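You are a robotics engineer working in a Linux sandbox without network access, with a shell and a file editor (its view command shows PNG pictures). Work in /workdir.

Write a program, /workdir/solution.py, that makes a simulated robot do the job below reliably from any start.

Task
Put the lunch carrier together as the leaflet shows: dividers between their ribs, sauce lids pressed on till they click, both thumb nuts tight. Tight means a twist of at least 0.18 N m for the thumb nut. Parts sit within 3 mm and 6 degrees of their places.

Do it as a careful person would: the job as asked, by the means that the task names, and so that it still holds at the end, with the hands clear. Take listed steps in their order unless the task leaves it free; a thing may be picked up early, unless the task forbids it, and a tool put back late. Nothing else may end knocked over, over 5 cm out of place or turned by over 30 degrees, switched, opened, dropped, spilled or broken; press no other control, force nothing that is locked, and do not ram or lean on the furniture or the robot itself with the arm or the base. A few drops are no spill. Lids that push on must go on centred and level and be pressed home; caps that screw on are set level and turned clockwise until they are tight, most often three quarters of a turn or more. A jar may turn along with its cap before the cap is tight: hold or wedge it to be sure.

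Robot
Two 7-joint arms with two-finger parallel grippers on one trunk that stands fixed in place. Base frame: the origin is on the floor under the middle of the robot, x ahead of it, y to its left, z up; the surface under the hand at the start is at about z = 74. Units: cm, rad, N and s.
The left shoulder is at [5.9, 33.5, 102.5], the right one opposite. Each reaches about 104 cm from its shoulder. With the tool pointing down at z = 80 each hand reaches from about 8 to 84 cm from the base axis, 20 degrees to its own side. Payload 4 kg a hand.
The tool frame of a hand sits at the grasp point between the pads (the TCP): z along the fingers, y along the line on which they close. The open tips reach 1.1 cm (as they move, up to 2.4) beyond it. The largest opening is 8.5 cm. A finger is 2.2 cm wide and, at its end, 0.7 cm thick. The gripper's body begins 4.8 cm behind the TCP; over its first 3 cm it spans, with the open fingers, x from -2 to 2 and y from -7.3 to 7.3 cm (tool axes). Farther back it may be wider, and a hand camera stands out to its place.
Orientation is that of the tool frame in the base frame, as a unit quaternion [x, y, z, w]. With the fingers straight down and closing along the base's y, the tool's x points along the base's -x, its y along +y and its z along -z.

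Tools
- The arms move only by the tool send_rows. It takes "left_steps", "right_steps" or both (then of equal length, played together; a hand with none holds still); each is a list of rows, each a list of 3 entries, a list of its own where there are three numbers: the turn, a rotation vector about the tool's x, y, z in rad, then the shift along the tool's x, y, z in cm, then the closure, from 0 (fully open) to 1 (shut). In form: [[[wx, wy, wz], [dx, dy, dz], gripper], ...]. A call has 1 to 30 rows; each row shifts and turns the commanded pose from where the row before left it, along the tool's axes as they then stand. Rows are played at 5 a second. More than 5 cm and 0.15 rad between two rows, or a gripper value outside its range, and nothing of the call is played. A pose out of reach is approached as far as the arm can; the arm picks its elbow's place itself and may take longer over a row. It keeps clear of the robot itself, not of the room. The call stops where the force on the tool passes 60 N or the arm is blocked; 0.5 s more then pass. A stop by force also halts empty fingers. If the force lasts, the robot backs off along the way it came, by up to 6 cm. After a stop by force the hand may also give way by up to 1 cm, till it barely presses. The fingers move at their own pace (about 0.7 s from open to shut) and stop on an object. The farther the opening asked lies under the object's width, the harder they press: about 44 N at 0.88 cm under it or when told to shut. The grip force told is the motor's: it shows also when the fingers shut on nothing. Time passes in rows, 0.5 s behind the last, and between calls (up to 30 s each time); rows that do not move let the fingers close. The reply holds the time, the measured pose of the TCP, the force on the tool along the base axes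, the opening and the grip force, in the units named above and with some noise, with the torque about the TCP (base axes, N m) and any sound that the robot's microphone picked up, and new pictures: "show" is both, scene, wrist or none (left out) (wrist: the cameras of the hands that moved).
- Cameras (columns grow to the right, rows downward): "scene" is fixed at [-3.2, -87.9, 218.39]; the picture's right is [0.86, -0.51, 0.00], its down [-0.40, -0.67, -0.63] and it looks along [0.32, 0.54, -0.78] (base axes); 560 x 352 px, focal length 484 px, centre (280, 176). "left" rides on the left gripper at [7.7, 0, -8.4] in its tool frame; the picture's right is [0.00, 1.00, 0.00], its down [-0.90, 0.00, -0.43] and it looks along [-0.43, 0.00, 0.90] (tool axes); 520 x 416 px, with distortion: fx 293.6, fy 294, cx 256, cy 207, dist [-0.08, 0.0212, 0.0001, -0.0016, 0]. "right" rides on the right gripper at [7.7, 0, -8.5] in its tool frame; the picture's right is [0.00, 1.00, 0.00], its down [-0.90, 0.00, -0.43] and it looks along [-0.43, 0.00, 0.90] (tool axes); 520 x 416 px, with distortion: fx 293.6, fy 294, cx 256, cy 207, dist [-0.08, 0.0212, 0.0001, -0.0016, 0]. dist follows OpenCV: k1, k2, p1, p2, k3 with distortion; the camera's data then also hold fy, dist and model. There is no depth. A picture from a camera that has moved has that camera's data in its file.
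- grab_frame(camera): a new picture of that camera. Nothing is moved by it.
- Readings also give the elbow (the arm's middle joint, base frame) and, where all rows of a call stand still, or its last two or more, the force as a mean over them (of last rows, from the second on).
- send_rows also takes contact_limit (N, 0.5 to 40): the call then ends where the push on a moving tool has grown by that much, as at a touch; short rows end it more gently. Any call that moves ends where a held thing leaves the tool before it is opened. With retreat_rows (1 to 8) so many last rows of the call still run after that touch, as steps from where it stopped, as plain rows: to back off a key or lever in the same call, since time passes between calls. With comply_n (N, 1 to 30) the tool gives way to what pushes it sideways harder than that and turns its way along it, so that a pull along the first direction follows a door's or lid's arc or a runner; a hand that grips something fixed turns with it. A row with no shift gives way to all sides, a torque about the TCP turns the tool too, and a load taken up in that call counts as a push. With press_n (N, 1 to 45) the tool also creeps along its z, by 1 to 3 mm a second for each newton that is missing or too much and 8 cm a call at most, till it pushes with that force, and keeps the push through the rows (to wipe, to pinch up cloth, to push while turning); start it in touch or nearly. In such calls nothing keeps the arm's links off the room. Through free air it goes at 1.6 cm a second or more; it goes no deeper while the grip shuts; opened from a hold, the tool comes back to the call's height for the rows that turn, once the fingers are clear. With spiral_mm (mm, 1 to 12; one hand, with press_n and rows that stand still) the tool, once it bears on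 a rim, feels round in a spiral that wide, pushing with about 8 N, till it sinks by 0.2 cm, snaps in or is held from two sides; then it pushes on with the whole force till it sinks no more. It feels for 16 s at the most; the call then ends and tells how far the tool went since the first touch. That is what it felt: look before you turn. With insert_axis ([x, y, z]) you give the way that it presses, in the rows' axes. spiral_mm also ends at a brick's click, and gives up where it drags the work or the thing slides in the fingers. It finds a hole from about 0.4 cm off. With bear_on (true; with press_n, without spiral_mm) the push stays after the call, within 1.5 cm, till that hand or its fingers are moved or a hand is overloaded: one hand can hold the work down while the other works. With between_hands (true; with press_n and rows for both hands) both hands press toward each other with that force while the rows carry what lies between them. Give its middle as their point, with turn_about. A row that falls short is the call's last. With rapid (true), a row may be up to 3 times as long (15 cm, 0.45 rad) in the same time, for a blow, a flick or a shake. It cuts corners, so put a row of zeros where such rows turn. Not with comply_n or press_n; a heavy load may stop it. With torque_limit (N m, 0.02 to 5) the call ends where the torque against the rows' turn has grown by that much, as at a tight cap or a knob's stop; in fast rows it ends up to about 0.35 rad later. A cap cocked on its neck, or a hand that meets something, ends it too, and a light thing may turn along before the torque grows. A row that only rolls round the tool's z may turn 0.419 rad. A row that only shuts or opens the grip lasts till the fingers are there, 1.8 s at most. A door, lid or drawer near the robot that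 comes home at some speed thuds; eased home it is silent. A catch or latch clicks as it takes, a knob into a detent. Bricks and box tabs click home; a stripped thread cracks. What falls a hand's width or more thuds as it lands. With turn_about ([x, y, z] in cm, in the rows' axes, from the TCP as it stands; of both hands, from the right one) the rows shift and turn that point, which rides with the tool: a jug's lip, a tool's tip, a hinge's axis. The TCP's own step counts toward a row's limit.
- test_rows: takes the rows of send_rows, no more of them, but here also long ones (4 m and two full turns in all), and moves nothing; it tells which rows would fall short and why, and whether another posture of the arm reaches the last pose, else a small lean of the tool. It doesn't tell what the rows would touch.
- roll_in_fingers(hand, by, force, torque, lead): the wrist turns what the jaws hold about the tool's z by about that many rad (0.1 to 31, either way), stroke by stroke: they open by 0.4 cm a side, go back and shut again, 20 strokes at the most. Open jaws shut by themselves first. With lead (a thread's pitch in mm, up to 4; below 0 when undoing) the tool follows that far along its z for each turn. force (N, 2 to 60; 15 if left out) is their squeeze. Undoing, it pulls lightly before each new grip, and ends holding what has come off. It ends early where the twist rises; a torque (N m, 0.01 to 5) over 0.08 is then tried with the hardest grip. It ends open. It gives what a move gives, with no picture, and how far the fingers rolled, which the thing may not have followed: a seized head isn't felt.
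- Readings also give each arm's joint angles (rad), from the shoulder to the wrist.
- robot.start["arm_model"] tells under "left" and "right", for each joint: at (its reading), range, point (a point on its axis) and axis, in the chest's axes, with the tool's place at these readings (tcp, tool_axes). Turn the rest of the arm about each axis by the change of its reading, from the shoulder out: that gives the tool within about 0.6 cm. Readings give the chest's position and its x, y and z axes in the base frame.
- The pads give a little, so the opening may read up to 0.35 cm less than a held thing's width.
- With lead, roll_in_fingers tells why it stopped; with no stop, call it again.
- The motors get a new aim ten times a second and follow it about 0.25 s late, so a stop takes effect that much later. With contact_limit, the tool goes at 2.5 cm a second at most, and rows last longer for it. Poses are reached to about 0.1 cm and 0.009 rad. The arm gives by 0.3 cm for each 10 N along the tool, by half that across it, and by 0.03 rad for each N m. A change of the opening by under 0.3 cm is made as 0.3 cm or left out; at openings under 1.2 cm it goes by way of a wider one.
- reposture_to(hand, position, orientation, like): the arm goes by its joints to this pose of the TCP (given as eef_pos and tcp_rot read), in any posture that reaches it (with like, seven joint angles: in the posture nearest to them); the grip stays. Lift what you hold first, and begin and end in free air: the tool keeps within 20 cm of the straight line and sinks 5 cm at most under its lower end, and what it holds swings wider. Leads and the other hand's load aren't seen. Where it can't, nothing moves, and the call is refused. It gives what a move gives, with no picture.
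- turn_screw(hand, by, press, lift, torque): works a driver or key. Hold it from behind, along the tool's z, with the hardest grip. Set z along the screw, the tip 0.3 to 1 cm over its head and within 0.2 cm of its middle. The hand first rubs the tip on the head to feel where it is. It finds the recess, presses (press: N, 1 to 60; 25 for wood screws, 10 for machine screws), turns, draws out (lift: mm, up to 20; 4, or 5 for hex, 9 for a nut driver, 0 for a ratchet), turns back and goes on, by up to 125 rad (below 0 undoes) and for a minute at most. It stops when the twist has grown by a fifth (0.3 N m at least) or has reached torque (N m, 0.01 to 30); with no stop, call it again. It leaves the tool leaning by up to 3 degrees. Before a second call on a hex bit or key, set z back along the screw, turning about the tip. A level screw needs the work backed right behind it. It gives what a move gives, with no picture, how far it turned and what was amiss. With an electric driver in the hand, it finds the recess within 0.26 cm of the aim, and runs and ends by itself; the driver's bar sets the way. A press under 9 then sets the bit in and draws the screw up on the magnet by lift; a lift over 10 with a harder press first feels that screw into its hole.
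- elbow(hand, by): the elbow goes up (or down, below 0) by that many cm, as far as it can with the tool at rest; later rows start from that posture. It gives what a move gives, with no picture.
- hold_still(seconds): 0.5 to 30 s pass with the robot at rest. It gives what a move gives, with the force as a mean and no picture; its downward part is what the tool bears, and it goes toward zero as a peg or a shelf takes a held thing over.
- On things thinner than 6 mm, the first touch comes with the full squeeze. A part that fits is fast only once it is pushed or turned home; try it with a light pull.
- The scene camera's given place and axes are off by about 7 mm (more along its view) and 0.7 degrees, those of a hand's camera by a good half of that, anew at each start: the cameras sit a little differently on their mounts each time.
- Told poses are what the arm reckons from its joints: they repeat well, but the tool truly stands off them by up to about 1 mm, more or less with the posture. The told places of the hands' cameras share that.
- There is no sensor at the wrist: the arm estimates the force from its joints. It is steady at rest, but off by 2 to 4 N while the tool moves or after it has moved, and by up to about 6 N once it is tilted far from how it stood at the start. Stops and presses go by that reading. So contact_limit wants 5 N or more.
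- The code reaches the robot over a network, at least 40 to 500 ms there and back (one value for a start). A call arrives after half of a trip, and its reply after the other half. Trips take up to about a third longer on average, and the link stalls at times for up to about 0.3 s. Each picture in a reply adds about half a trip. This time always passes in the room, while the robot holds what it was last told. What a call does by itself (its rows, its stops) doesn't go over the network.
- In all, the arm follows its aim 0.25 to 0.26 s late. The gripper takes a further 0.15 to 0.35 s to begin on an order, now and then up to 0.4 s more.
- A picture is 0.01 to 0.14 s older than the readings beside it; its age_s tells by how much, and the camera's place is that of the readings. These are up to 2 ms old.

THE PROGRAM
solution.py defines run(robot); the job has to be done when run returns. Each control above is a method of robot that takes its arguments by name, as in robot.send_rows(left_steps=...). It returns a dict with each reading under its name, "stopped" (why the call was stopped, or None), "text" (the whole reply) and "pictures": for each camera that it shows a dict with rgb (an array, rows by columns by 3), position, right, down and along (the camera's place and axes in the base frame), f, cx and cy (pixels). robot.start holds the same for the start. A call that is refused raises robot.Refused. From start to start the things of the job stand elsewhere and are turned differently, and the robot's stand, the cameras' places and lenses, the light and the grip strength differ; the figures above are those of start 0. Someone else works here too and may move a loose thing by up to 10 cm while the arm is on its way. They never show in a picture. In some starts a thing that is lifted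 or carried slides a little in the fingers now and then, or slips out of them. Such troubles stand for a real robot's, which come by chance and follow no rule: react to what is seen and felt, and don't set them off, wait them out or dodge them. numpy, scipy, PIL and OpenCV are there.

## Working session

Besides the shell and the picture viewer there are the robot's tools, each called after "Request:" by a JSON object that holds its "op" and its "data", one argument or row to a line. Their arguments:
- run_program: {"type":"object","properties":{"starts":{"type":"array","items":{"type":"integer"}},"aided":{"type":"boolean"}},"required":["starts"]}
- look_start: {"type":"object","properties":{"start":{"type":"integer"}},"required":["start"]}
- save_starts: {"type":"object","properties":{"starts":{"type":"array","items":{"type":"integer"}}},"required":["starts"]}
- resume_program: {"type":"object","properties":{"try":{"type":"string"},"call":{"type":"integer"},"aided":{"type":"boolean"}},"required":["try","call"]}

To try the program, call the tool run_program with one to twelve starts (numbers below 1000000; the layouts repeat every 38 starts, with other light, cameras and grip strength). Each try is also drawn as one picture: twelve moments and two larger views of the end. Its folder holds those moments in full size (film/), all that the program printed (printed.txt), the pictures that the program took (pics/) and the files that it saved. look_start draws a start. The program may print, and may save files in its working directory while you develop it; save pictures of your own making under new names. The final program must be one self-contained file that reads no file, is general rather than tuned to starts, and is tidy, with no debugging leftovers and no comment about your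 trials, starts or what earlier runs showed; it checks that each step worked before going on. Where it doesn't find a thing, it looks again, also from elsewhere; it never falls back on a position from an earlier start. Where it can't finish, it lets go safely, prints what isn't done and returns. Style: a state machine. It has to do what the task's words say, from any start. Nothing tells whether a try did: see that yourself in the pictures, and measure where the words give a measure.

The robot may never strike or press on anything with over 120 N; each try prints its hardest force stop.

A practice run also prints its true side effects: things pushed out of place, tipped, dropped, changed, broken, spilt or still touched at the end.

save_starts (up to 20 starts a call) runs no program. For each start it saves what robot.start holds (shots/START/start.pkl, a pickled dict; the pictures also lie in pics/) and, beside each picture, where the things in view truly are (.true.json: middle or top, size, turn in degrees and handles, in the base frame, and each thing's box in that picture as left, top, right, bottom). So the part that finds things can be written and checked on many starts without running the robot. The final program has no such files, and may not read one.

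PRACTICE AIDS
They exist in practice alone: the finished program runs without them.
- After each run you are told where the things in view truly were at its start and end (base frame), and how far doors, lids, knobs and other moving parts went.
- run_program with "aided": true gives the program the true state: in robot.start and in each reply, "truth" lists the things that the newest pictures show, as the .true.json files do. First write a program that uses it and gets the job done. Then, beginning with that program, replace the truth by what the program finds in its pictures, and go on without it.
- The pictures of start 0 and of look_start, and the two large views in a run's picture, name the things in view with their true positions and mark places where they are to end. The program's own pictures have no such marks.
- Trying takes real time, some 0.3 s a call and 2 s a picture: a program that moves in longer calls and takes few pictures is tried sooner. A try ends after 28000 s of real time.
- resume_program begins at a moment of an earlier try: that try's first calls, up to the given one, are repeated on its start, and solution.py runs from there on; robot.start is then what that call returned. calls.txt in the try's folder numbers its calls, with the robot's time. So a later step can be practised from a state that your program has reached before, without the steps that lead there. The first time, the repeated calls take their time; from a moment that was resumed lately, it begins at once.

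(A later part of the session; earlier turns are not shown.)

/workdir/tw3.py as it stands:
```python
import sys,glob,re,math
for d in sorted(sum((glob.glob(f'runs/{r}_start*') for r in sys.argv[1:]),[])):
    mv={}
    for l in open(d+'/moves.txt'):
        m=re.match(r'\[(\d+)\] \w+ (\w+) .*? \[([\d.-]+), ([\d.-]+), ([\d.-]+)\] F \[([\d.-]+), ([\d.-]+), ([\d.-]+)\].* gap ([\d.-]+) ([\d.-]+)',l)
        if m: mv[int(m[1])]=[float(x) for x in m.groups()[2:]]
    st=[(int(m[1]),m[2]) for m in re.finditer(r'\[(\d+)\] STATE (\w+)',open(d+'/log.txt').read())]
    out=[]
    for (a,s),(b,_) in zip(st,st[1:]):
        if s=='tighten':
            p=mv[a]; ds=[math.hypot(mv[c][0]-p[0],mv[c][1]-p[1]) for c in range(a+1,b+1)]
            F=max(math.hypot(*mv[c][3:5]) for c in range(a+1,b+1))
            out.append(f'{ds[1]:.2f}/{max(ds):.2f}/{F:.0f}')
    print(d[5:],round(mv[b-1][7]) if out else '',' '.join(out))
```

```bash
cd /workdir; cat src/h_job.py
```

```text
# ---------------------------------------------------------------- the job

LEAFLET = [("pot", "blue"), ("divider", None), ("lid", None), ("pot", "white"), ("divider", None), ("lid", None),
           ("pot", "red"), ("cup", "yellow"), ("cup", "orange"), ("cap", "yellow"), ("cap", "orange"),
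           ("lid", None), ("bar", None), ("nut", None), ("nut", None)]
TIER, LID_SINK, CAP_SINK, BAR_PLATE = 5.78, 1.34, 0.52, 0.37
SITE_YAWS = np.array([-45, -60, -75]) * DEG
OUTLOOKS = [(60, 35, 35, -3), (62, 29, 105, 3), (61, 31, 200, 12), (64, 24, 280, 3), (60, 9, 300, 0)]
MEETING = (48.0, 0.0, 104.0)
PITCH, FREE_THREAD, SLACK = 0.125, 0.63, 0.06
TIGHT, CAGE = 0.2, 3.1
PATIENCE = 8


class Job:
    """The state machine.  Each state is a method that returns the next state, or None at the end."""

    def __init__(self, robot):
        self.robot, self.scene = robot, Scene()
        self.arms = [Arm(robot, name) for name in HANDS]
        self.done, self.task, self.site = [], None, None
        self.setbacks, self.attempts, self.rounds, self.tight = 0, 0, 0, False

    def run(self, state):
        while state:
            log("STATE", state.__name__, self.task and self.task.part, max(arm.reply["time_s"] for arm in self.arms))  #dbg
            checkpoint(self, state.__name__)  #dbg
            try:
                state = state()
            except (Setback, self.robot.Refused) as setback:
                self.setbacks += 1
                print(f"Setback with the {self.task.part if self.task else 'carrier'}: {setback}")
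                log("SETBACK", setback)  #dbg
                state = None if state == self.give_up else self.recover if self.setbacks < PATIENCE else self.give_up

    # ------------------------------------------------------------ helpers

    @property
    def frame(self):
        return self.scene.of("frame")[0]

    def latest(self, kind, colour=None):
        return [part for part in self.done if part.kind == kind and colour in (None, part.colour)][-1]

    def seats(self, kind, colour):
        """The seats of the next part, as the leaflet shows it."""
        count = sum(part.kind == kind for part in self.done)
        if kind == "pot":
            z = FRAME_FLOOR + count * TIER
            return [Seat(self.frame, level(z=z), ROD_TOP - z - EAR_TOP + 0.2)]
        pot, top = self.latest("pot"), FRAME_FLOOR + 3 * TIER
        if kind == "divider":
            # Deep between the rods, the camera's strut passes a rod only if the divider leans a little.
            leaning = [pose(UP * (RIB_TOP - 0.2), rot(X * roll * DEG)) @ level(z=-1.4) for roll in (-4.5, 4.5)]
            return [Seat(pot, level(z=POT_FLOOR), RIB_TOP - POT_FLOOR),
                    *(Seat(pot, T, 1.6, cost=3.0, loose=True) for T in leaning)]
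        if kind == "lid":
            return [Seat(pot, level(z=POT_TOP - LID_SINK), 1.4)]
        if kind == "cup":
            return [Seat(pot, level(RING_X * (2 * count - 1), 0, POT_FLOOR), 0.5)]
        if kind == "cap":
            return [Seat(self.latest("cup", colour), level(z=CUP_TOP - CAP_SINK), 0.6)]
        if kind == "bar":
            return [Seat(self.frame, level(z=top), ROD_TOP - top + 0.1)]
        z = top + BAR_PLATE + SLACK
        return [Seat(self.frame, level(ROD_X * (2 * count - 1), 0, z), ROD_TOP - z, swing=SWING)]

    def spare_seats(self, part, arm):
        """Flat places clear of the other things and near the arm, the best first."""
        others = [other for other in self.scene.parts if other is not part]
        balls = np.vstack([apply(other.T, other.shape.balls[::4])[:, :2] for other in others])
        spots, size = [], part.shape.box[1, 0]
        for T, flat in self.scene.flat_spots(part.shape, [0] if part.kind in ROUND else np.arange(4) * 45 * DEG):
            foot = apply(T, part.shape.balls[::6])[:, None, :2]
            room = min(np.linalg.norm(foot - balls, axis=2).min(), np.linalg.norm(T[:2, 3] - balls, axis=1).min(),
                       apart(T, self.site) - 9 - size)
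            if room > 1.5 and all(apart(T, other.T) > other.shape.box[1, 1] for other in others):
                reach = np.linalg.norm(T[:2, 3] - arm.shoulder[:2])
                spots.append((0.3 * max(reach, 58) + 0.05 * apart(T, part.T) - min(room, 5) - min(flat - size, 2), T))
        spots.sort(key=lambda spot: spot[0])
        chosen = []
        for _, T in spots:
            if len(chosen) < 12 and all(apart(T, other.goal) > 4 for other in chosen):
                chosen.append(Seat(None, T, BOARD + 0.6))
        return chosen

    def choose_site(self):
        """A flat place for the carrier with little in the way, where each arm reaches its middle and one rod."""
        def cost(spot):
            T, flat = spot
            shoulders = np.array([arm.shoulder for arm in self.arms])
            middle, rods = (np.linalg.norm((apply(T, np.outer((-x, x), X)) - shoulders)[:, :2], axis=1).max()
                            for x in (0, ROD_X))
            crowd = sum(1.5 + (part.kind != "cup") * 8 for part in self.in_the_way(T))
            return max(middle, 62) + 2 * max(rods, 66.3) - 0.5 * min(flat, 11) - 4 * yaw_of(T) + crowd
        spots = list(self.scene.flat_spots(self.frame.shape, SITE_YAWS))
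        return min(spots, key=cost)[0] if spots else self.frame.T

    def in_the_way(self, site):
        return [part for part in self.scene.parts if part is not self.frame and apart(part.T, site) < 16
                and box_distance(apply(inv(site), apply(part.T, part.shape.balls)), *self.frame.shape.box).min() < 0.8]

    def travel(self, arm, target, floor=TABLE + 7.5):
        """Takes the empty hand to the target, with the other arm out of the way."""
        for other in self.arms:
            if other is not arm and not other.is_at(other.parking):
                other.move(*way(other, self.scene.obstacles(), other.tool, other.parking, None, TABLE + 7.5))
        arm.move(*way(arm, self.scene.obstacles(), arm.tool, target, None, floor))

    def look_holding(self, task):
        """A picture with the part in the hand, from which its place between the fingers is renewed."""
        arm, part = task.arm, task.part
        view = arm.look()
        if not arm.holding:
            raise Setback("it is not in the fingers")
        part.T = view.tool @ task.held
        others = self.scene.near(part.T, part)
        if task.grip is GRIPS["divider"]:
            held = find_held_divider(view, task.gripped, others)
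        else:
            held = find_held(view, part.kind, task.gripped, others)
        if held is None:
            raise Setback("it has moved in the fingers")
        log("  held", part, (held - task.held)[:3, 3], rotvec(held @ inv(task.held)) / DEG, arm.gap)  #dbg
        if np.abs(apply(held, part.shape.box) - apply(task.gripped, part.shape.box)).max() > 0.25:
            task.gripped = held
        part.T, task.held = view.tool @ held, held
        view.load = [(part.shape, part.T)]
        return view

    def fit_base(self, base, views, reach, *without):
        """Renews the pose of a built part, and with it that of the whole carrier.  True if it is seen."""
        # A cup, and the rods' tips over the bar, are too small to be found without the part round them.
        spread = 1.0
        for guide in [part for part in self.done if (base.kind, part.kind) in (("cup", "pot"), ("frame", "bar"))][-1:]:
            if not self.fit_base(guide, views, reach, *without):
                return False
            reach, spread = (0.15, 0.1) if guide.kind == "bar" else (min(reach, 0.4), 1.0)
        before = base.T
        fit = self.scene.refit(base, views, reach, (spread, 0.15, 0.006, 0.1 * spread), *without)
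        if fit.support() <= SEEN or any(map(fit.lacks, RODS)):
            log("  rods", [fit.support(rod) for rod in RODS])  #dbg
            base.T = before
            return False
        if base.kind != "cup":
            self.scene.carry_along(before, base.T, base)
        return True

    def look_round(self, arm, centre, radius, height, task=None):
        """Pictures of a place from several sides."""
        views = []
        for turn in (60, 150, 240):
            yaw = arm.azimuth(tool_pose(centre, 0)) + arm.side * turn * DEG
            tool = arm.drawn_in(tool_pose((*(centre - radius * heading(yaw))[:2], height), yaw))
            obstacles = self.scene.obstacles(*([task.part] if task else []))
            if arm.reaches(tool) and obstacles.clearance(tool, FULL_GAP, task and task.load) > 1.2:
                if task:
                    arm.move(*way(arm, obstacles, arm.tool, tool, task.load, TABLE + 7.5))
                else:
                    self.travel(arm, tool)
                views.append(self.look_holding(task) if task else arm.look())
        return views

    def back_out(self, arm, height):
        arm.move(arm.drawn_in(raised(arm.tool, height)), pace=2)

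    def sits(self, part, seat):
        """True if a part of the carrier is at the seat, as far as the pictures can tell."""
        error = inv(seat.goal) @ part.T
        offset = apply(error, part.shape.box.mean(0)) - part.shape.box.mean(0)
        offset[0] *= part.kind != "divider"  # the ribs hide its ends, and the pot's wall leaves it no room that way
        turned = 0 if part.kind in ROUND else abs(wrap(yaw_of(error), math.pi))
        log("  rel", offset, "tilt", tilt_of(error) / DEG, "yaw", turned / DEG)  #dbg
        if seat.base is None:
            flat = tilt_of(error) < 1.5 * DEG
            return part is self.frame and flat and np.linalg.norm(offset) < 1.5 and turned < 10 * DEG
        home = part.pressed or part.kind != "cap"
        return home and np.linalg.norm(offset) < 0.4 and max(tilt_of(error), turned) < 6 * DEG

    def accept(self, part, seat):
        if part.kind in ROUND:
            part.T = level(*part.T[:3, 3], yaw_of(seat.goal))
        part.built, self.setbacks, self.attempts = True, 0, 0
        if seat.base:
            self.done.append(part)

    def is_seated(self, part, views):
        """True if the pictures show the sought part at or close to its seat.  If it sits well, it is accepted."""
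        for seat in self.task.seats[:1]:
            if apart(part.T, seat.goal) < 8:
                fit = polish(views, part.shape, seat.goal, self.scene.near(seat.goal, part))
                log("  at seat?", desc(fit.T), fit.support())  #dbg
                if fit.support() > (SEEN if part.kind == "nut" else FOUND):
                    part.T, part.lost = fit.T, False
                    if self.sits(part, seat):
                        self.accept(part, seat)
        return not part.lost

    def roles(self):
        """The hand and the nut that hold the carrier in this round, and the hand and the nut that turn."""
        pairs = list(zip(self.arms, sorted(self.scene.of("nut"), key=lambda nut: -nut.T[1, 3])))
        return pairs[::-1] if self.rounds % 2 else pairs

    def free_hands(self):
        """Opens the hands that are at the nuts and lifts them off, the upright one first."""
        for arm in sorted(self.arms, key=lambda arm: arm.tool[2, 2]):
            if apart(arm.tool, self.frame.T) < 10 and arm.tool[2, 3] < TABLE + ROD_TOP + 5:
                arm.grip(GRIPS["nut"].opening)
                self.back_out(arm, 6)

    @staticmethod
    def bears_twist(arm, idle):
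        """Turns a held nut on in small steps.  True once it has borne more than the twist that is asked for.

        The torque reading shifts whenever the arm moves, so a twist counts by what it drops as the fingers open.
        A nut that forces the fingers apart, from its flats to its corners, has borne as much.
        """
        narrowest, surplus = arm.gap, 0.0
        for _ in range(20):
            arm.send(arm.roll(0.06, 0.06) + arm.rest(2))
            narrowest, loaded = min(narrowest, arm.gap), arm.torque[2]
            log("  twist", loaded - idle, arm.heard)  #dbg
            if arm.gap > narrowest + 0.13:
                return True
            if loaded - idle > TIGHT:
                arm.grip(GRIPS["nut"].release)
                idle = arm.torque[2]
                surplus += max(loaded - idle - TIGHT, 0.0)
                log("  drop", loaded - idle)  #dbg
                if surplus > 0.12:
                    return True
                arm.grip(0.0)
        return False

    # ------------------------------------------------------------ states

    def survey(self):
        """Looks over the table, tunes the cameras and finds all parts."""
        scene, views = self.scene, {arm: [] for arm in self.arms}
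        for arm in self.arms:
            arm.grip(FULL_GAP)
            arm.move(arm.drawn_in(raised(arm.tool, max(0.0, 106 - arm.tool[2, 3]))))
            arm.unwind(arm.parking)
        for forward, outward in ((0, 0), (-8, 10), (5, -8)):
            for arm in self.arms:
                for x, y, yaw, lean in OUTLOOKS:
                    place = (x + forward, 10 + (y + outward) * arm.side, TABLE + 27)
                    tool = arm.drawn_in(tool_pose(place, arm.side * yaw * DEG, lean * DEG))
                    if arm.reaches(tool):
                        arm.move(tool)
                        views[arm].append(arm.look())
                arm.move(arm.parking)
            fingers = {arm: finger_view(views[arm]) for arm in self.arms}
            for arm in self.arms:
                calibrate_on_fingers(fingers[arm])
            for kinds, least in ((LARGE, 0.25), (STOCK, FOUND)):
                scene.take_stock(sum(views.values(), []), kinds, least)
                for arm in self.arms:
                    calibrate_on_parts(fingers[arm], views[arm], [(part.shape, part.T) for part in scene.parts])
                    log("mount", arm.camera.mount[:3, 3] - MOUNT[:3, 3], rotvec(arm.camera.mount @ inv(MOUNT)) / DEG)  #dbg
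            if not scene.missing():
                scene.settle_stock()
                self.site = self.choose_site()
                log("site", desc(self.site), [f"{p} {desc(p.T)}" for p in scene.parts])  #dbg
                return self.choose
        print("Not found:", ", ".join(scene.missing()))
        return self.give_up

    def choose(self):
        """Decides which part is to be moved next, by which arm and how."""
        scene, frame, self.task = self.scene, self.frame, None
        self.attempts += 1
        if self.attempts > 3 * PATIENCE:
            return self.give_up
        if len(self.done) == len(LEAFLET):
            return self.finish if self.tight else self.steady
        if frame.built:
            kind, colour = LEAFLET[len(self.done)]
            parts = [part for part in scene.of(kind) if part.colour == colour and not part.built]
            parts, seats = [part for part in parts if part.fallen] or parts, self.seats(kind, colour)
        elif self.in_the_way(self.site):
            parts, seats = self.in_the_way(self.site)[:1], []
        else:
            parts, seats = [frame], [Seat(None, self.site, BOARD + 0.6)]
< truncated lines 287-375 >
... self.hand_over
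        end = best_end(arm, scene.obstacles(part), part.kind, task.seats, inv(task.held), task.grip.release,
                       arm.tool, least=-0.1)
        if end is None:
            task.misses = PATIENCE
            raise Setback("it cannot be seated as it is held")
        _, task.seat, task.turn = end
        base, entry = task.seat.base, task.seat.entry
        if base is None:
            floor = TABLE + (2.2 if part.kind == "frame" else 4)
            arm.move(*way(arm, scene.obstacles(part), arm.tool, task.tool_at(entry + 0.8), task.load, floor), pace=3)
            self.look_holding(task)
            return self.lower
        target = vantage(scene, arm, base, task.tool_at(entry + 0.8), task)
        arm.move(*low_way(scene, arm, part, target, task.load))
        views = [self.look_holding(task)]
        if not self.fit_base(base, views, 0.8, part):
            views += self.look_round(arm, self.frame.T[:3, 3], 5, target[2, 3] + 3, task)
            if not (scene.locate_carrier(views, part) and self.fit_base(base, views, 0.8, part)):
                raise Setback("the carrier is not to be seen")
            return self.carry
        target = task.tool_at(entry + 0.8)
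        near = raised(target, 3.0 * task.seat.loose)
        arm.move(*way(arm, scene.obstacles(part), arm.tool, near, task.load, TABLE), pace=2.5)
        if task.seat.loose and not arm.feel(target, 12, 1.0):
            raise Setback("the hand met a rod")
        views.append(self.look_holding(task))
        if not self.fit_base(base, views, 0.3, part):
            raise Setback("the carrier has moved")
        return self.lower

    def hand_over(self):
        """Passes a divider that is held by its edges to the other hand, which takes it by its faces."""
        task, scene, grip = self.task, self.scene, GRIPS["divider"]
        giver, part, grasp = task.arm, task.part, next(grip.grasps())[0]
        taker = next(arm for arm in self.arms if arm is not giver)
        offer = moved(tool_pose(MEETING, math.pi), turn=-X * giver.side * 45 * DEG)
        taker.grip(3.0)
        if not taker.is_at(taker.parking):
            taker.move(taker.tool @ level(z=-7), taker.parking)
        giver.move(*way(giver, scene.obstacles(part), giver.tool, offer, task.load, TABLE + 4))
        self.look_holding(task)
        upright = max(part.T, part.T @ flip(X), key=lambda T: T[2, 2])
        taker.move(upright @ level(z=8) @ grasp, upright @ level(z=3) @ grasp)
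        if not taker.feel(upright @ grasp, 10):
            raise Setback("the other hand met something")
        taker.grip(grip.squeeze)
        log("  taken", taker.gap, taker.force, giver.gap)  #dbg
        if not taker.holding:
            raise Setback("the other hand did not close on it")
        part.T, task.grip, task.seats, task.arm = upright, grip, self.seats("divider", None), taker
        task.gripped = task.held = inv(grasp)
        giver.grip(SIDE_GRIPS["divider"].release)
        giver.move(giver.tool @ level(z=-7), giver.parking)
        return self.carry

    def lower(self):
        """Feels the held part down onto its seat."""
        task = self.task
        arm, seat = task.arm, task.seat
        if seat.base is None:
            arm.feel(task.tool_at(-0.8), 6)
            log("  set down", task.height(), arm.force)  #dbg
            return self.release
        proud = 0.7 if task.part.kind == "cap" else 0.28
        if arm.settle(task.tool_at(seat.entry + 0.3)):
            log("  settled", (arm.tool - task.tool_at(0))[:3, 3], rotvec(arm.tool @ inv(task.tool_at(0))) / DEG, arm.force)  #dbg
            if seat.swing:
                return self.screw
            if arm.feel(task.tool_at(max(seat.entry - 1.0, 0.3)), 6, 0.4):
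                home = task.tool_at(0 if seat.loose else -0.3)
                if not arm.feel(home, 7, 0.6) and task.height() > proud:
                    arm.feel(home, 12)
        log("  seated", (arm.tool - task.tool_at(0))[:3, 3], arm.force)  #dbg
        if task.height() > proud:
            raise Setback("it does not go in")
        return self.release

    def screw(self):
        """Sets the nut on its rod and runs it down to just above the bar, which one nut alone would tip."""
        task = self.task
        arm = task.arm
        for shift in (np.zeros(3), *ring(0.15, 0.0, 6)):
            if shift.any():
                arm.settle(moved(task.tool_at(task.height() + 0.4), shift))
            arm.feel(moved(task.tool_at(0.1), shift), 5, 0.3)
            log("  on rod", task.height(), arm.force)  #dbg
            if task.height() < task.seat.entry - 0.35:
                break
        if not 0.2 < task.height() < task.seat.entry - 0.35:
            raise Setback("it does not go on")
        strokes = round(FREE_THREAD / PITCH * math.pi / SWING)
        rows = arm.roll(SWING, 0.25)
        for stroke in range(strokes, 0, -1):
            rows += arm.regrip(task.grip.release, -2 * SWING, PITCH * SWING / math.pi)
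            rows += arm.roll(SWING * min(stroke, 2), 0.25)
        if not arm.send(rows):
            raise Setback("it jams")
        log("  run down", strokes, task.height(), arm.force)  #dbg
        return self.release

    def steady(self):
        """Looks where the nuts are, from over the one that is to be turned."""
        scene, bar, (arm, nut) = self.scene, self.latest("bar"), self.roles()[1]
        over, views = arm.drawn_in(raised(over_nut(arm, scene.obstacles(nut), nut), 6)), []
        arm.asked = FULL_GAP
        for tool in (vantage(scene, arm, bar, over), over):
            self.travel(arm, tool)
            views.append(arm.look())
        if not self.fit_base(bar, views, 1.2):
            scene.locate_carrier(views)
            raise Setback("the carrier has moved")
        for nut in scene.of("nut"):
            x = math.copysign(ROD_X, apply(inv(bar.T), nut.T[:3, 3])[0])
            nut.T[:2, 3] = apply(bar.T, x * X)[:2]
        return self.take_hold

    def take_hold(self):
        """Brings one hand to hold the carrier by a nut, and then the other hand to the other nut.

        A nut that is tight already is only fenced in by the fingers, as a squeeze could turn it back.
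        """
        scene, grip = self.scene, GRIPS["nut"]
        (helper, held), (arm, nut) = self.roles()
        turning = over_nut(arm, scene.obstacles(nut), nut)
        sweep = [moved(turning, UP * z, UP * share * SWING) for z in (0, 3, 6) for share in (-1, -0.5, 0, 0.5, 1)]
        other_hand = Obstacles([], scene.back).with_hand([arm.tool, *sweep], grip.release)
        hold = brace(helper, scene.obstacles(held), other_hand, held)
        for hand, still, tool in ((helper, arm, hold), (arm, helper, turning)):
            hand.grip(grip.opening)
            obstacles = scene.obstacles().with_hand([still.tool], still.gap)
            hand.move(*way(hand, obstacles, hand.tool, raised(tool, 2.2), None, TABLE + 7.5), pace=3)
            if not hand.feel(tool, 8) and np.linalg.norm((hand.tool - tool)[:3, 3]) > 0.35:
                raise Setback("the fingers met something")
            if hand is helper:
                helper.grip(0.0 if self.rounds < 2 else CAGE)
                log("  holds", hand.name, hand.gap, hand.force)  #dbg
                if not grip.width - 0.35 < helper.gap < CAGE + 0.2:
                    raise Setback("the fingers did not close on the nut")
        return self.tighten

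    def tighten(self):
        """Turns the nut stroke by stroke till it resists, and then tries it.

        The nuts take turns till one of them is found to have stayed tight.
        """
        (arm, _), grip = self.roles()[1], GRIPS["nut"]
        wound, strokes, resists = math.pi / 2 - SWING, 0, self.rounds >= 2
        arm.send(arm.roll(wound, 0.33) + arm.rest())
        arm.pinch()  # centres the hand across the line on which it does so before each stroke
        while strokes < 14:
            arm.asked = grip.release
            arm.send(arm.rest() + arm.roll(-SWING - wound - 0.1, 0.33) + arm.roll(0.1, 0.1) + arm.rest(2))
            start, idle = arm.tool, arm.torque[2]
            arm.pinch()
            width = arm.gap
            if abs(width - grip.width) > 0.35:
                raise Setback("the fingers did not close on the nut")
            if not resists:
                stopped = not arm.send(arm.roll(2 * SWING, 0.1), torque_limit=min(0.012 * arm.squeeze, 0.35))
                resists, strokes = stopped or arm.gap > width + 0.04, strokes + 1
            elif self.bears_twist(arm, idle):
                self.rounds, self.setbacks = self.rounds + 1, 0
                self.tight = self.rounds >= (5 if strokes else 3)
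                return self.finish if self.tight else self.take_hold
            else:
                resists = False
            wound = rotvec(inv(start) @ arm.tool)[2] - SWING
            log("  stroke", (wound + SWING) / DEG, idle, arm.torque, arm.force, arm.gap, arm.heard, resists)  #dbg
        raise Setback("the nut does not come tight")

    def release(self):
        """Lets go and draws the fingers off."""
        task = self.task
        arm, part = task.arm, task.part
        part.T = arm.tool @ task.held
        arm.grip(task.grip.release)
        arm.move(arm.drawn_in(part.T @ level(z=5.5) @ inv(task.held)), pace=2)
        task.held = None
        if task.seat.loose or task.seat.swing:
            part.T = task.seats[0].goal
        return self.press if part.kind == "cap" and task.seat.base else self.check

    def press(self):
        """Presses a sauce lid with the shut fingers, harder and harder till it clicks."""
        arm, part = self.task.arm, self.task.part
        top = apply(self.task.seats[0].goal, UP * (part.shape.box[1, 2] + tip_reach(0)))
        tool = tool_pose(top, arm.attitude(arm.tool)[1])
        if not arm.reaches(raised(tool, 3)):
            tool = pose(top, arm.tool[:3, :3])
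        arm.asked = 0.0
        arm.move(raised(tool, 3.5), pace=2)
        arm.settle(raised(tool, 1.2), 0.08)
        arm.feel(raised(tool, -0.5), 6)
        log("  touch", (arm.tool - tool)[:3, 3], arm.force)  #dbg
        for force in (14, 22, 32, 40):
            arm.send(arm.rest(6), press_n=force)
            log("  press", force, (arm.tool - tool)[:3, 3], arm.force, arm.heard)  #dbg
            if "snap" in arm.heard:
                break
        else:
            print(f"No click was heard from the {part} under {force} N.")
        self.back_out(arm, 5)
        part.T, part.pressed = self.task.seats[0].goal, True
        return self.check

    def check(self):
        """Looks whether the part sits where it belongs."""
        task, scene = self.task, self.scene
        arm, part, seat = task.arm, task.part, task.seats[0]
        if scene.obstacles().clearance(arm.tool, FULL_GAP) > 0.3:
            arm.grip(FULL_GAP)
        views = [arm.look()]
        part.built = seat.base is not None
        target = vantage(scene, arm, part, arm.tool)
        self.travel(arm, target)
        arm.grip(FULL_GAP)
        views.append(arm.look())
        part.built = False
        fit = scene.refit(part, views, 0.6, (0.5, 0.5, 0.05, 0.1))
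        if fit.support() < (SEEN if part.kind == "nut" else CLEAR):
            raise Setback("it is not where it was put")
        base = self.latest("bar") if part.kind == "nut" and seat.base else seat.base
        if seat.base is self.frame and not (self.fit_base(base, views, 0.5) or scene.locate_carrier(views)):
            raise Setback("the carrier is not to be seen")
        if self.sits(part, seat):
            self.accept(part, seat)
        elif seat.base:
            raise Setback("it does not sit in its place")
        return self.choose

    def recover(self):
        """After a setback: tries again with the part still held, or else frees the hand and looks for it."""
        task = self.task
        if self.site is None:
            return self.survey
        if task is None:
            self.free_hands()
            return self.choose
        arm, part = task.arm, task.part
        if arm is None:
            return self.search
        arm.send(arm.rest(3))
        if task.held is not None and arm.holding:
            task.misses += 1
            lift = task.seat.entry + 1.5 - task.height() if task.seat and task.seat.base else 1.5
            self.back_out(arm, min(max(lift, 1.5), 16) if apart(part.T, self.frame.T) < 9 else 1.5)
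            if part is not self.frame and task.misses > (3 if task.seats[0].base else 1):
                spares = [seat for seat in self.spare_seats(part, arm) if apart(seat.goal, task.seats[0].goal) > 6]
                task.seats, task.seat, task.misses = spares or task.seats, None, 0
            return self.carry
        if task.held is not None:
            part.T, part.fallen, task.held = arm.tool @ task.held, True, None
        elif arm.asked < task.grip.release:
            arm.grip(task.grip.opening)
        self.back_out(arm, 5)
        return self.search

    def search(self):
        """Looks all round where the part last was, and then farther afield."""
        scene, part = self.scene, self.task.part
        last, part.lost = part.T, True
        for shift in ((0, 0), (0, 15), (0, -15), (12, 0), (-12, 0)):
            part.T = moved(last, (*shift, 0))
            arm = min(self.arms, key=lambda arm: np.linalg.norm(part.T[:2, 3] - arm.shoulder[:2]))
            arm.asked = FULL_GAP
            views = self.look_round(arm, part.T[:3, 3], 3, TABLE + 24)
            if not views:
                continue
            if self.frame.built and apart(part.T, self.frame.T) < 12 and not self.fit_base(self.frame, views, 0.8):
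                scene.locate_carrier(views)
            if self.is_seated(part, views) or scene.locate(part, views, 14, True):
                scene.review(views, part)
                return self.choose
        part.T = last
        print(f"The {part} is not to be found.")
        return self.give_up

    def park(self):
        for arm in self.arms:
            obstacles = self.scene.obstacles()
            arm.move(*way(arm, obstacles, arm.tool, arm.parking, None, TABLE + 7.5))

    def finish(self):
        self.free_hands()
        self.park()
        print("The lunch carrier is put together.")

    def give_up(self):
        """Sets down what is held, clears the hands and tells what is left."""
        left = [f"{colour} {kind}" if colour else kind for kind, colour in LEAFLET[len(self.done):]]
        print("Not done:", ", ".join(left + ["tightening the nuts"] * (not self.tight)) or "clearing the hands")
        task = self.task
        if task and task.held is not None and task.arm.holding:
            task.arm.feel(raised(task.arm.tool, -25))
            task.arm.grip(task.grip.release)
            self.back_out(task.arm, 6)
        elif not left:
            self.free_hands()
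        self.park()


def run(robot):
    job = Job(robot)
    job.run(job.survey)
```

```bash
cd /workdir; sed -n 283,378p src/h_job.py
```

```text
        elif self.in_the_way(self.site):
            parts, seats = self.in_the_way(self.site)[:1], []
        else:
            parts, seats = [frame], [Seat(None, self.site, BOARD + 0.6)]
        tasks = [Task(scene, self.arms, part, seats) for part in parts if seats and not tipped(part.T)]
        if not any(task.arm for task in tasks):
            tasks = [self.relay(part, seats) for part in parts]
        tasks = [task for task in tasks if task] or [Task(scene, [], parts[0], seats)]
        self.task = task = min(tasks, key=lambda task: task.cost)
        if task.arm is None:
            raise Setback("there is no way to take it to its place")
        log("== ", task.part, task.arm.name, task.cost, desc(task.grasp @ pose(matrix=DOWN)), "to", desc(task.seats[0].goal))  #dbg
        return self.fetch

    def relay(self, part, seats):
        """A task that puts the part on a free place, from which it can be taken on to the seats."""
        if part.kind == "divider" and tipped(part.T):
            ends = []
            for T in (part.T, part.T @ flip(UP)):
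                part.T = T
                ends.append((Task(self.scene, self.arms, part, [Seat(None, T, 2.0)]), T))
            task, part.T = min(ends, key=lambda end: end[0].cost)
            return task
        for arm in sorted(self.arms, key=lambda arm: np.linalg.norm(self.site[:2, 3] - arm.shoulder[:2])):
            for spare in self.spare_seats(part, arm):
                task, lying = Task(self.scene, self.arms, part, [spare]), part.T
                part.T = spare.goal
                onward = task.arm and (not seats or Task(self.scene, [arm], part, seats).arm)
                part.T = lying
                if onward:
                    return task
        return None

    def fetch(self):
        """Goes to the part and makes sure of where it lies."""
        arm, part = self.task.arm, self.task.part
        planned, tool = part.T, part.T @ self.task.grasp
        arm.asked = FULL_GAP
        over = arm.drawn_in(raised(tool, 6 if part.kind == "frame" else 8))
        self.travel(arm, vantage(self.scene, arm, part, raised(over, 2)))
        views = [arm.look()]
        self.scene.review(views, part)
        if self.scene.refit(part, views, 1.0, (1, 0.3, 0.03, 0.1)).support() > SEEN:
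            self.travel(arm, over)
            views.append(arm.look())
            fit = self.scene.refit(part, views, 0.6, (1, 0.3, 0.05, 0.1))
            if fit.support() > CLEAR and Fit(views[1:], part.shape, part.T, (0.1, 0.1, 0.01, 0.01)).support() > SEEN:
                part.T = level(*part.T[:3, 3], yaw_of(part.T))
                flat = self.scene.refit(part, views, 0.3, (0.3, 0.2, 1e-4, 0.05))
                if tilt_of(fit.T) > 3.5 * DEG and flat.support() < 0.85 * fit.support():
                    part.T = fit.T
                same = apart(part.T, planned) < 1 and np.linalg.norm(rotvec(part.T @ inv(planned))) < 7 * DEG
                return self.grasp if same else self.choose
        part.lost = True
        if self.scene.locate(part, views[-1:], 12, False):
            return self.choose
        raise Setback("it is not where it was")

    def grasp(self):
        """Takes hold of the part and lifts it clear."""
        task = self.task
        arm, part, tool = task.arm, task.part, task.part.T @ task.grasp
        before = lifted(part.T, min(3.5, part.shape.box[1, 2] + 0.8)) @ task.grasp
        if part.kind == "frame":
            before = raised(tool, 4.6)
        arm.asked = task.grip.opening
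        arm.move(before, pace=2.5)
        arm.settle(before, 0.1)
        view, others = arm.look(), self.scene.near(part.T, part)
        fit = Fit([view], part.shape, part.T, (0.15, 0.1, 0.02, 0.02), others)
        log("  last look", (fit.T - part.T)[:3, 3], fit.support(), len(fit.trust))  #dbg
        if len(fit.trust) > 20 and fit.support() < 0.25:
            raise Setback("it has been moved")
        if not arm.feel(tool, 8, 0.8) and np.linalg.norm((arm.tool - tool)[:3, 3]) > 0.35:
            part.blocked.append(tool)
            raise Setback("the fingers met something")
        arm.grip(task.grip.squeeze)
        log("  at grasp", (arm.tool - tool)[:3, 3], "gap", arm.gap, arm.squeeze)  #dbg
        if not arm.holding or abs(arm.gap - task.grip.width) > 0.5:
            raise Setback("the fingers did not close on it")
        task.held = inv(arm.tool) @ part.T
        task.held[1, 3] = inv(task.grasp)[1, 3]
        task.gripped, arm.heard = task.held, ""
        self.back_out(arm, 2.3 if part.kind == "frame" else 3.5)
        self.look_holding(task)
        return self.carry

    def carry(self):
        """Brings the held part right over its seat."""
        task, scene = self.task, self.scene
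        arm, part = task.arm, task.part
        if task.grip is SIDE_GRIPS["divider"]:
            return self.hand_over
        end = best_end(arm, scene.obstacles(part), part.kind, task.seats, inv(task.held), task.grip.release,
                       arm.tool, least=-0.1)
        if end is None:
```

```bash
cd /workdir; cat src/d_fit.py; cat src/a_base.py
```

```text
# ---------------------------------------------------------------- fitting shapes to pictures

PIXEL_NOISE = 1.5
FOUND, CLEAR, SEEN, FAINT = 0.42, 0.38, 0.3, 0.19


def traces(views, shape, T, others=(), groups=None):
    found = (Trace(view, shape, T, others, groups) for view in views)
    return [trace for trace in found if len(trace) >= 4]


def grid(reach, step):
    """All shifts within the given reach along x, y and z."""
    axes = [step * np.arange(-round(r / step), round(r / step) + 1) for r in reach]
    return np.stack(np.meshgrid(*axes), -1).reshape(-1, 3)


def search(views, shape, starts, shifts, blur, others=(), groups=None):
    """The pose whose edges agree best with the views, among all shifts of the starting poses."""
    best, best_score = starts[0], -np.inf
    for T in starts:
        seen = traces(views, shape, T, others, groups)
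        if seen:
            score = sum(trace.votes(shifts, blur) for trace in seen) / (sum(map(len, seen)) + 20)
            if score.max() > best_score:
                best, best_score = moved(T, shifts[score.argmax()]), score.max()
    return best


class Fit:
    """A part's pose refined on the views' edges.

    The spread tells how far the pose may be from the prior: sideways, in height, tilt and yaw.
    The support is the share of the visible samples that then lie on an edge.
    """

    def __init__(self, views, shape, T, spread, others=(), groups=None, prior=None, widths=(3, 2, 1.5, 1, 1)):
        prior = T if prior is None else prior
        stiffness = np.array(spread, float)[[0, 0, 1, 2, 2, 3]] ** -2
        for width in np.repeat(widths, 2):
            error = np.hstack([prior[:3, 3] - T[:3, 3], rotvec(prior @ inv(T))])
            normal, pull = np.diag(stiffness), stiffness * error
            trust, names = [np.zeros(0)], [np.zeros(0, str)]
            for trace in traces(views, shape, T, others, groups):
                offset, weight = trace.match(width)
                J = trace.motion(T[:3, 3]) / PIXEL_NOISE
                normal += J.T @ (J * weight[:, None])
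                pull += J.T @ (weight * offset) / PIXEL_NOISE
                trust.append(weight)
                names.append(trace.group)
            step = np.linalg.solve(normal, pull)
            T = moved(T, step[:3], step[3:])
        self.T, self.trust, self.names = T, np.concatenate(trust), np.concatenate(names)
        self.doubt = np.sqrt(np.diag(np.linalg.inv(normal)))  #dbg

    def support(self, *groups):
        trust = self.trust[np.isin(self.names, groups)] if groups else self.trust
        return float(trust.sum() / (len(trust) + 4))

    def lacks(self, group):
        """True if these edges should be in plain view, and are not there."""
        return (self.names == group).sum() > 15 and self.support(group) < 0.15


def slid(held, x, z, pitch):
    """A part's pose in the hand after a slide and a turn between the pads."""
    return level(x, 0, z + 1.5) @ pose(matrix=rot(Y * pitch)) @ level(z=-1.5) @ held


def find_held(view, kind, held, others):
    """A held part's pose in the hand, or None if the picture doesn't bear out any."""
    shape, spread = SHAPES[kind], (0.15, 0.1, 0.03, 0.03)
    fit = Fit([view], shape, view.tool @ held, spread, others)
    axis = level(*held[:2, 3]) if kind == "pot" else level()
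    rolls = np.arange(-24, 24.1, 1.5) if kind in ("pot", "frame") else [0]
    starts = [view.tool @ slid(axis @ level(yaw=roll * DEG) @ inv(axis) @ held, 0, 0, pitch * DEG)
              for pitch in (-8, -4, 0, 4, 8) for roll in rolls]
    shifts = grid((0.2 if kind in ("pot", "cup") else 1.2, 0.1, 1.4), 0.1) @ view.tool[:3, :3].T
    other = Fit([view], shape, search([view], shape, starts, shifts, 2.0, others), (0.3, 0.3, 0.05, 0.05), others)
    log("     sup", fit.support(), other.support(), len(fit.trust), len(other.trust))  #dbg
    if other.support() > max(fit.support() + 0.17, CLEAR):
        fit = other
    show([view], shape, fit.T, others)  #dbg
    if fit.support() > CLEAR:
        return inv(view.tool) @ fit.T
    return held if len(fit.trust) < 15 or fit.support() > FAINT else None


def green_streak(view, column):
    """The rows at which a thin upright green streak near this column begins and ends, and how
    sharply its colour changes at each row.  None if there is no such streak."""
    red, green, blue = cv2.blur(view.rgb[:, column - 20:column + 21].astype(np.float32), (3, 1)).T
    greenness = (green - (red + blue) / 2) / (red + green + blue + 40)
    ridge = greenness[8:-8] - np.maximum(greenness[:-16], greenness[16:])
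    middle = np.maximum(ridge[1:-1], 0).sum(1).argmax()
    strength = cv2.erode(ridge[middle:middle + 3].max(0), np.ones((9, 1))).ravel()
    stretches = np.cumsum(strength < 0.025)
    rows = np.flatnonzero((strength > 0.025) & np.isin(stretches, stretches[strength > 0.06]))
    if len(rows) < 15:
        return None
    colour = view.lab[:, column - 12 + middle:column - 9 + middle].mean(1)
    change = np.linalg.norm(np.gradient(colour, axis=0), axis=1)
    near = np.clip(np.array([[rows[0] - 4], [rows[-1] + 4]]) + np.arange(-3, 4), 0, len(change) - 1)
    ends = np.average(near, axis=1, weights=change[near] ** 3 + 1e-9)
    return ends, change * np.isin(np.arange(len(change)), rows)


def find_held_divider(view, held, others):
    """The same for a divider, which the camera sees edge on.

    Its corners show as the two ends of a green streak and as a change of shade along it.
    """
    corners = np.array([(x * (4.87 - 0.13 * (z == 0)), 0, z) for x in (-1, 1) for z in (0, DIVIDER_TOP)])
    columns, rows = view.project(apply(view.tool @ held, corners)).T
    streak = green_streak(view, round(columns.mean()))
    if streak is None:
        return None
    ends, shade = streak[0], np.minimum(cv2.dilate(streak[1], np.ones((3, 1))).ravel() / 2.5, 1.0)
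    tip = apply(view.tool @ held, corners[rows.argmin()] + np.outer((-0.5, 0, 0.5), Y))
    whole, errors = view.shows(tip, others).all(), np.abs(ends - (rows.min(), rows.max()))
    log("     ends", ends - (rows.min(), rows.max()), whole)  #dbg
    if errors[1] < 5.5 and not whole or errors.max() < 3.5:
        return held
    shifts, best = grid((1.6, 0, 1.6), 0.04), (14.0, None)
    for pitch in np.arange(-25, 25.1) * DEG:
        points = apply(slid(held, 0, 0, pitch), corners)
        seen = view.project(apply(view.tool, points + shifts[:, None]))[..., 1]
        inner = seen[:, np.linalg.norm(points - view.camera.mount[:3, 3], axis=1).argmin()]
        cost = ((np.stack([seen.min(1), seen.max(1)], 1) - ends) ** 2).sum(1) + shifts ** 2 @ (8, 0, 2) \
            + abs(pitch) / (4 * DEG) - 4 * np.interp(inner, np.arange(len(shade)), shade)
        if cost.min() < best[0]:
            best = cost.min(), slid(held, *shifts[cost.argmin(), ::2], pitch)
    return best[1] if whole else None


def finger_view(views):
    """A view in the tool frame in which the dark open fingers stand out against a bright blur."""
    merged = View(views[0].camera, np.percentile([view.rgb for view in views], 85, axis=0), np.eye(4), views[0].gap)
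    merged.fingers = []
    return merged


def calibrate_on_fingers(fingers):
    """Shifts the camera on its tool to where it sees its own fingers."""
    for reach, step, blur in ((1.5, 0.15, 3.0), (0.4, 0.05, 1.5)):
        T = search([fingers], OPEN_HAND, [np.eye(4)], grid((reach, reach, 1.4 * reach), step), blur)
        fingers.camera.mount = inv(T) @ fingers.camera.mount
    fit = Fit([fingers], OPEN_HAND, np.eye(4), (1, 1, 1e-5, 1e-5))
    fingers.camera.mount = inv(fit.T) @ fingers.camera.mount


def calibrate_on_parts(fingers, views, items):
    """Adjusts the camera's mount together with the poses of the (shape, pose) items it has seen."""
    camera, poses = fingers.camera, [T for _, T in items]
    stiffness = np.array([1.0] * 3 + [0.02 ** -2] * 3 + [1, 1, 1, 100, 100, 100] * len(items))
    for width in (3, 3, 2, 2, 1.5, 1.5, 1.2, 1.2):
        normal, pull = np.diag(stiffness), np.zeros(len(stiffness))
        seen = [(Trace(fingers, OPEN_HAND, np.eye(4)), None, 4.0)]
        for k, (shape, _) in enumerate(items):
            others = [(other, T) for j, ((other, _), T) in enumerate(zip(items, poses))
                      if j != k and apart(T, poses[k]) < 18]
            seen += [(trace, k, 1.0) for trace in traces(views, shape, poses[k], others)]
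        for trace, k, share in seen:
            offset, weight = trace.match(width)
            J = np.zeros((len(trace), len(stiffness)))
            J[:, :6] = -trace.motion(trace.view.place[:3, 3]) @ np.kron(np.eye(2), trace.view.tool[:3, :3])
            if k is not None:
                J[:, 6 * k + 6:6 * k + 12] = trace.motion(poses[k][:3, 3])
            normal += J.T @ (J * (share * weight)[:, None])
            pull += J.T @ (share * weight * offset)
        step = np.linalg.solve(normal, pull).reshape(-1, 2, 3)
        camera.mount = moved(camera.mount, *step[0])
        poses = [moved(T, *change) for T, change in zip(poses, step[1:])]
"""Assembles the three-tier lunch carrier with two arms and their hand cameras.

Lengths are in cm, angles in rad and forces in N.  A pose is a 4 x 4 matrix.  A part's own frame
has its origin in the middle of its underside, z up and x along its length.
"""
import itertools
import math

import cv2
import numpy as np
from scipy.spatial.transform import Rotation

DEG = math.pi / 180
UP = np.array([0.0, 0.0, 1.0])
HANDS = ("left", "right")


# ---------------------------------------------------------------- poses

def unit(v):
    v = np.asarray(v, float)
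    return v / np.maximum(np.linalg.norm(v, axis=-1, keepdims=True), 1e-9)


def rot(vector):
    return Rotation.from_rotvec(np.asarray(vector, float)).as_matrix()


def rotvec(matrix):
    return Rotation.from_matrix(matrix[:3, :3]).as_rotvec()


def pose(position=(0, 0, 0), matrix=None):
    T = np.eye(4)
    T[:3, 3] = position
    if matrix is not None:
        T[:3, :3] = matrix
    return T


def level(x=0.0, y=0.0, z=0.0, yaw=0.0):
    return pose((x, y, z), rot(UP * yaw))


def inv(T):
    return pose(-T[:3, :3].T @ T[:3, 3], T[:3, :3].T)


def apply(T, points):
    return np.asarray(points, float) @ T[:3, :3].T + T[:3, 3]


def moved(T, shift=(0, 0, 0), turn=(0, 0, 0)):
    """T shifted, and turned about its own origin, along the axes of its parent frame."""
    return pose(T[:3, 3] + shift, rot(turn) @ T[:3, :3])


def raised(T, height):
    return moved(T, UP * height)


def yaw_of(T):
    return math.atan2(T[1, 0], T[0, 0])


def tilt_of(T):
    return math.acos(np.clip(T[2, 2], -1, 1))


def tipped(T):
    return tilt_of(T) > 50 * DEG


def lifted(T, height):
    """T, moved along its own axis if it stands, and straight up if it lies on its side."""
    return raised(T, height) if tipped(T) else T @ level(z=height)


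def wrap(angle, period=2 * math.pi):
    return (angle + period / 2) % period - period / 2


def apart(A, B):
    """Distance between two poses, seen from above."""
    return float(np.linalg.norm(A[:2, 3] - B[:2, 3]))


def heading(angle):
    return np.array([math.cos(angle), math.sin(angle), 0.0])
```

```bash
cd /workdir; export OMP_NUM_THREADS=1; python ver.py 030 2>&1 | tail -60; python tw3.py 030 2>&1 | tail -30
```

```text
start159 15 divider1:0.22/-0.0
start164 15 
start165 15 lid1:0.22/+0.0 cup1:0.18/+0.0 cap1:0.18/-0.0 lid2:0.22/-0.1
start168 15 cup0:0.24/+0.0 cap0:0.24/+0.1
start169 15 
start171 15 divider0:0.22/+0.1 lid1:0.22/+0.0 cup1:0.21/+0.0 cup0:0.18/+0.0 cap1:0.21/-0.0 cap0:0.18/-0.0 lid2:0.22/-0.1 nut1:0.10/+0.2 nut0:0.05/+0.2
start172 15 cap1:0.18/+0.1 lid2:0.20/-0.1
start173 15 lid1:0.22/+0.0 cup1:0.20/+0.0 nut0:0.03/+0.2
start175 15 cup1:0.25/+0.0 cap1:0.25/-0.0
start176 15 divider0:0.22/+0.1 cup0:0.23/+0.0 cap0:0.23/-0.0 lid2:0.20/-0.1
start177 15 lid1:0.20/+0.0
start179 0 
030_start159 32 0.08/0.30/4 0.09/0.25/4 0.04/0.14/6
030_start164 42 0.11/0.37/6 0.13/0.21/5 0.08/0.21/6
030_start165 44 0.08/0.10/4 0.08/0.30/6 0.01/0.26/4
030_start168 35 0.08/0.10/4 0.14/0.27/3 0.24/0.24/3
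030_start169 28 0.04/0.13/4 0.03/0.16/6 0.25/0.75/7
030_start171 31 0.04/0.15/5 0.06/0.31/5 0.19/0.39/5
030_start172 45 0.03/0.09/4 0.03/0.13/3 0.02/0.18/3
030_start173 40 0.06/0.16/3 0.04/0.14/3 0.04/0.11/2
030_start175 40 0.06/0.23/3 0.11/0.23/4 0.14/0.25/6
030_start176 35 0.06/0.09/5 0.30/0.67/5 0.04/0.04/3
030_start177 38 0.08/0.16/3 0.02/0.24/4 0.19/0.38/5
030_start179  
```

```bash
cd /workdir; cat ver.py; ls runs/030_start171; for k in 171 173 175 169 176; do echo == $k; cat runs/030_start$k/printed.txt | tail -8; done
```

```text
"""last seen true place of each part relative to the frame"""
from fits import *
for d in sorted(glob.glob(f'runs/{sys.argv[1]}_start*')):
    seen={}
    for m in rd(d+'/views.pk'):
        T=m['truth'] or []; fr=[x for x in T if 'frame' in x['name']]
        if not fr: continue
        F=level(*fr[0]['centre'][:2],74,fr[0]['yaw']*DEG)
        for x in T:
            k=kind_of(x['name'])
            if not k or k=='frame': continue
            p=apply(inv(F),x['centre'])
            if np.hypot(*p[:2])>8: continue
            nom={'pot':[(0,0,3.23+i*5.77) for i in range(3)],'lid':[(0,0,5.42+i*5.77) for i in range(3)],'divider':[(0,0,2.53+i*5.77) for i in range(2)],'cup':[(s*2.4,0,13.7) for s in(1,-1)],'cap':[(s*2.4,0,15.12) for s in(1,-1)],'bar':[(0,0,20.15)],'nut':[(s*6.6,0,18.92) for s in(1,-1)]}[k]
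            e=p-np.array(nom); i=np.linalg.norm(e,axis=1).argmin()
            if np.linalg.norm(e[i])<1.5: seen[k,i]=(np.hypot(*e[i][:2]),e[i][2],x['tilt'],0 if k in ROUND else abs(wrap((x['yaw']-fr[0]['yaw'])*DEG,math.pi))/DEG)
    print(d[9:],len(seen),' '.join(f"{k}{i}:{a:.2f}/{z:+.1f}"+(f"/t{t}" if t>1 else '')+(f"/y{y:.0f}" if y>2.5 else '') for (k,i),(a,z,t,y) in seen.items() if a>.17 or abs(z)>.12 or t>1 or y>2.5))
calls.txt
ck_0.pk
ck_100.pk
ck_105.pk
ck_110.pk
ck_117.pk
ck_122.pk
ck_127.pk
ck_129.pk
ck_134.pk
ck_138.pk
ck_145.pk
ck_149.pk
ck_152.pk
ck_154.pk
ck_159.pk
ck_164.pk
ck_170.pk
ck_174.pk
ck_178.pk
ck_180.pk
ck_185.pk
ck_190.pk
ck_196.pk
ck_200.pk
ck_203.pk
ck_205.pk
ck_210.pk
ck_214.pk
ck_220.pk
ck_224.pk
ck_231.pk
ck_233.pk
ck_238.pk
ck_244.pk
ck_250.pk
ck_254.pk
ck_262.pk
ck_264.pk
ck_269.pk
ck_273.pk
ck_279.pk
ck_283.pk
ck_291.pk
ck_293.pk
ck_298.pk
ck_30.pk
ck_302.pk
ck_310.pk
ck_314.pk
ck_319.pk
ck_321.pk
ck_326.pk
ck_330.pk
ck_336.pk
ck_34.pk
ck_341.pk
ck_344.pk
ck_346.pk
ck_354.pk
ck_359.pk
ck_363.pk
ck_369.pk
ck_373.pk
ck_380.pk
ck_382.pk
ck_390.pk
ck_395.pk
ck_40.pk
ck_400.pk
ck_406.pk
ck_410.pk
ck_417.pk
ck_419.pk
ck_42.pk
ck_424.pk
ck_428.pk
ck_434.pk
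ck_438.pk
ck_44.pk
ck_444.pk
ck_446.pk
ck_451.pk
ck_455.pk
ck_46.pk
ck_462.pk
ck_466.pk
ck_471.pk
ck_483.pk
ck_485.pk
ck_490.pk
ck_494.pk
ck_500.pk
ck_504.pk
ck_506.pk
ck_51.pk
ck_518.pk
ck_520.pk
ck_525.pk
ck_529.pk
ck_537.pk
ck_55.pk
ck_564.pk
ck_573.pk
ck_595.pk
ck_602.pk
ck_609.pk
ck_61.pk
ck_63.pk
ck_65.pk
ck_67.pk
ck_72.pk
ck_76.pk
ck_87.pk
ck_91.pk
ck_98.pk
film
film.png
fits.pk
log.txt
moves.txt
pics
printed.txt
solution.py
views.pk
== 171
The lunch carrier is put together.
== 173
The lunch carrier is put together.
== 175
Setback with the divider: it slipped out of the fingers
Setback with the lid: it slipped out of the fingers
The lunch carrier is put together.
== 169
The lunch carrier is put together.
== 176
The lunch carrier is put together.
```

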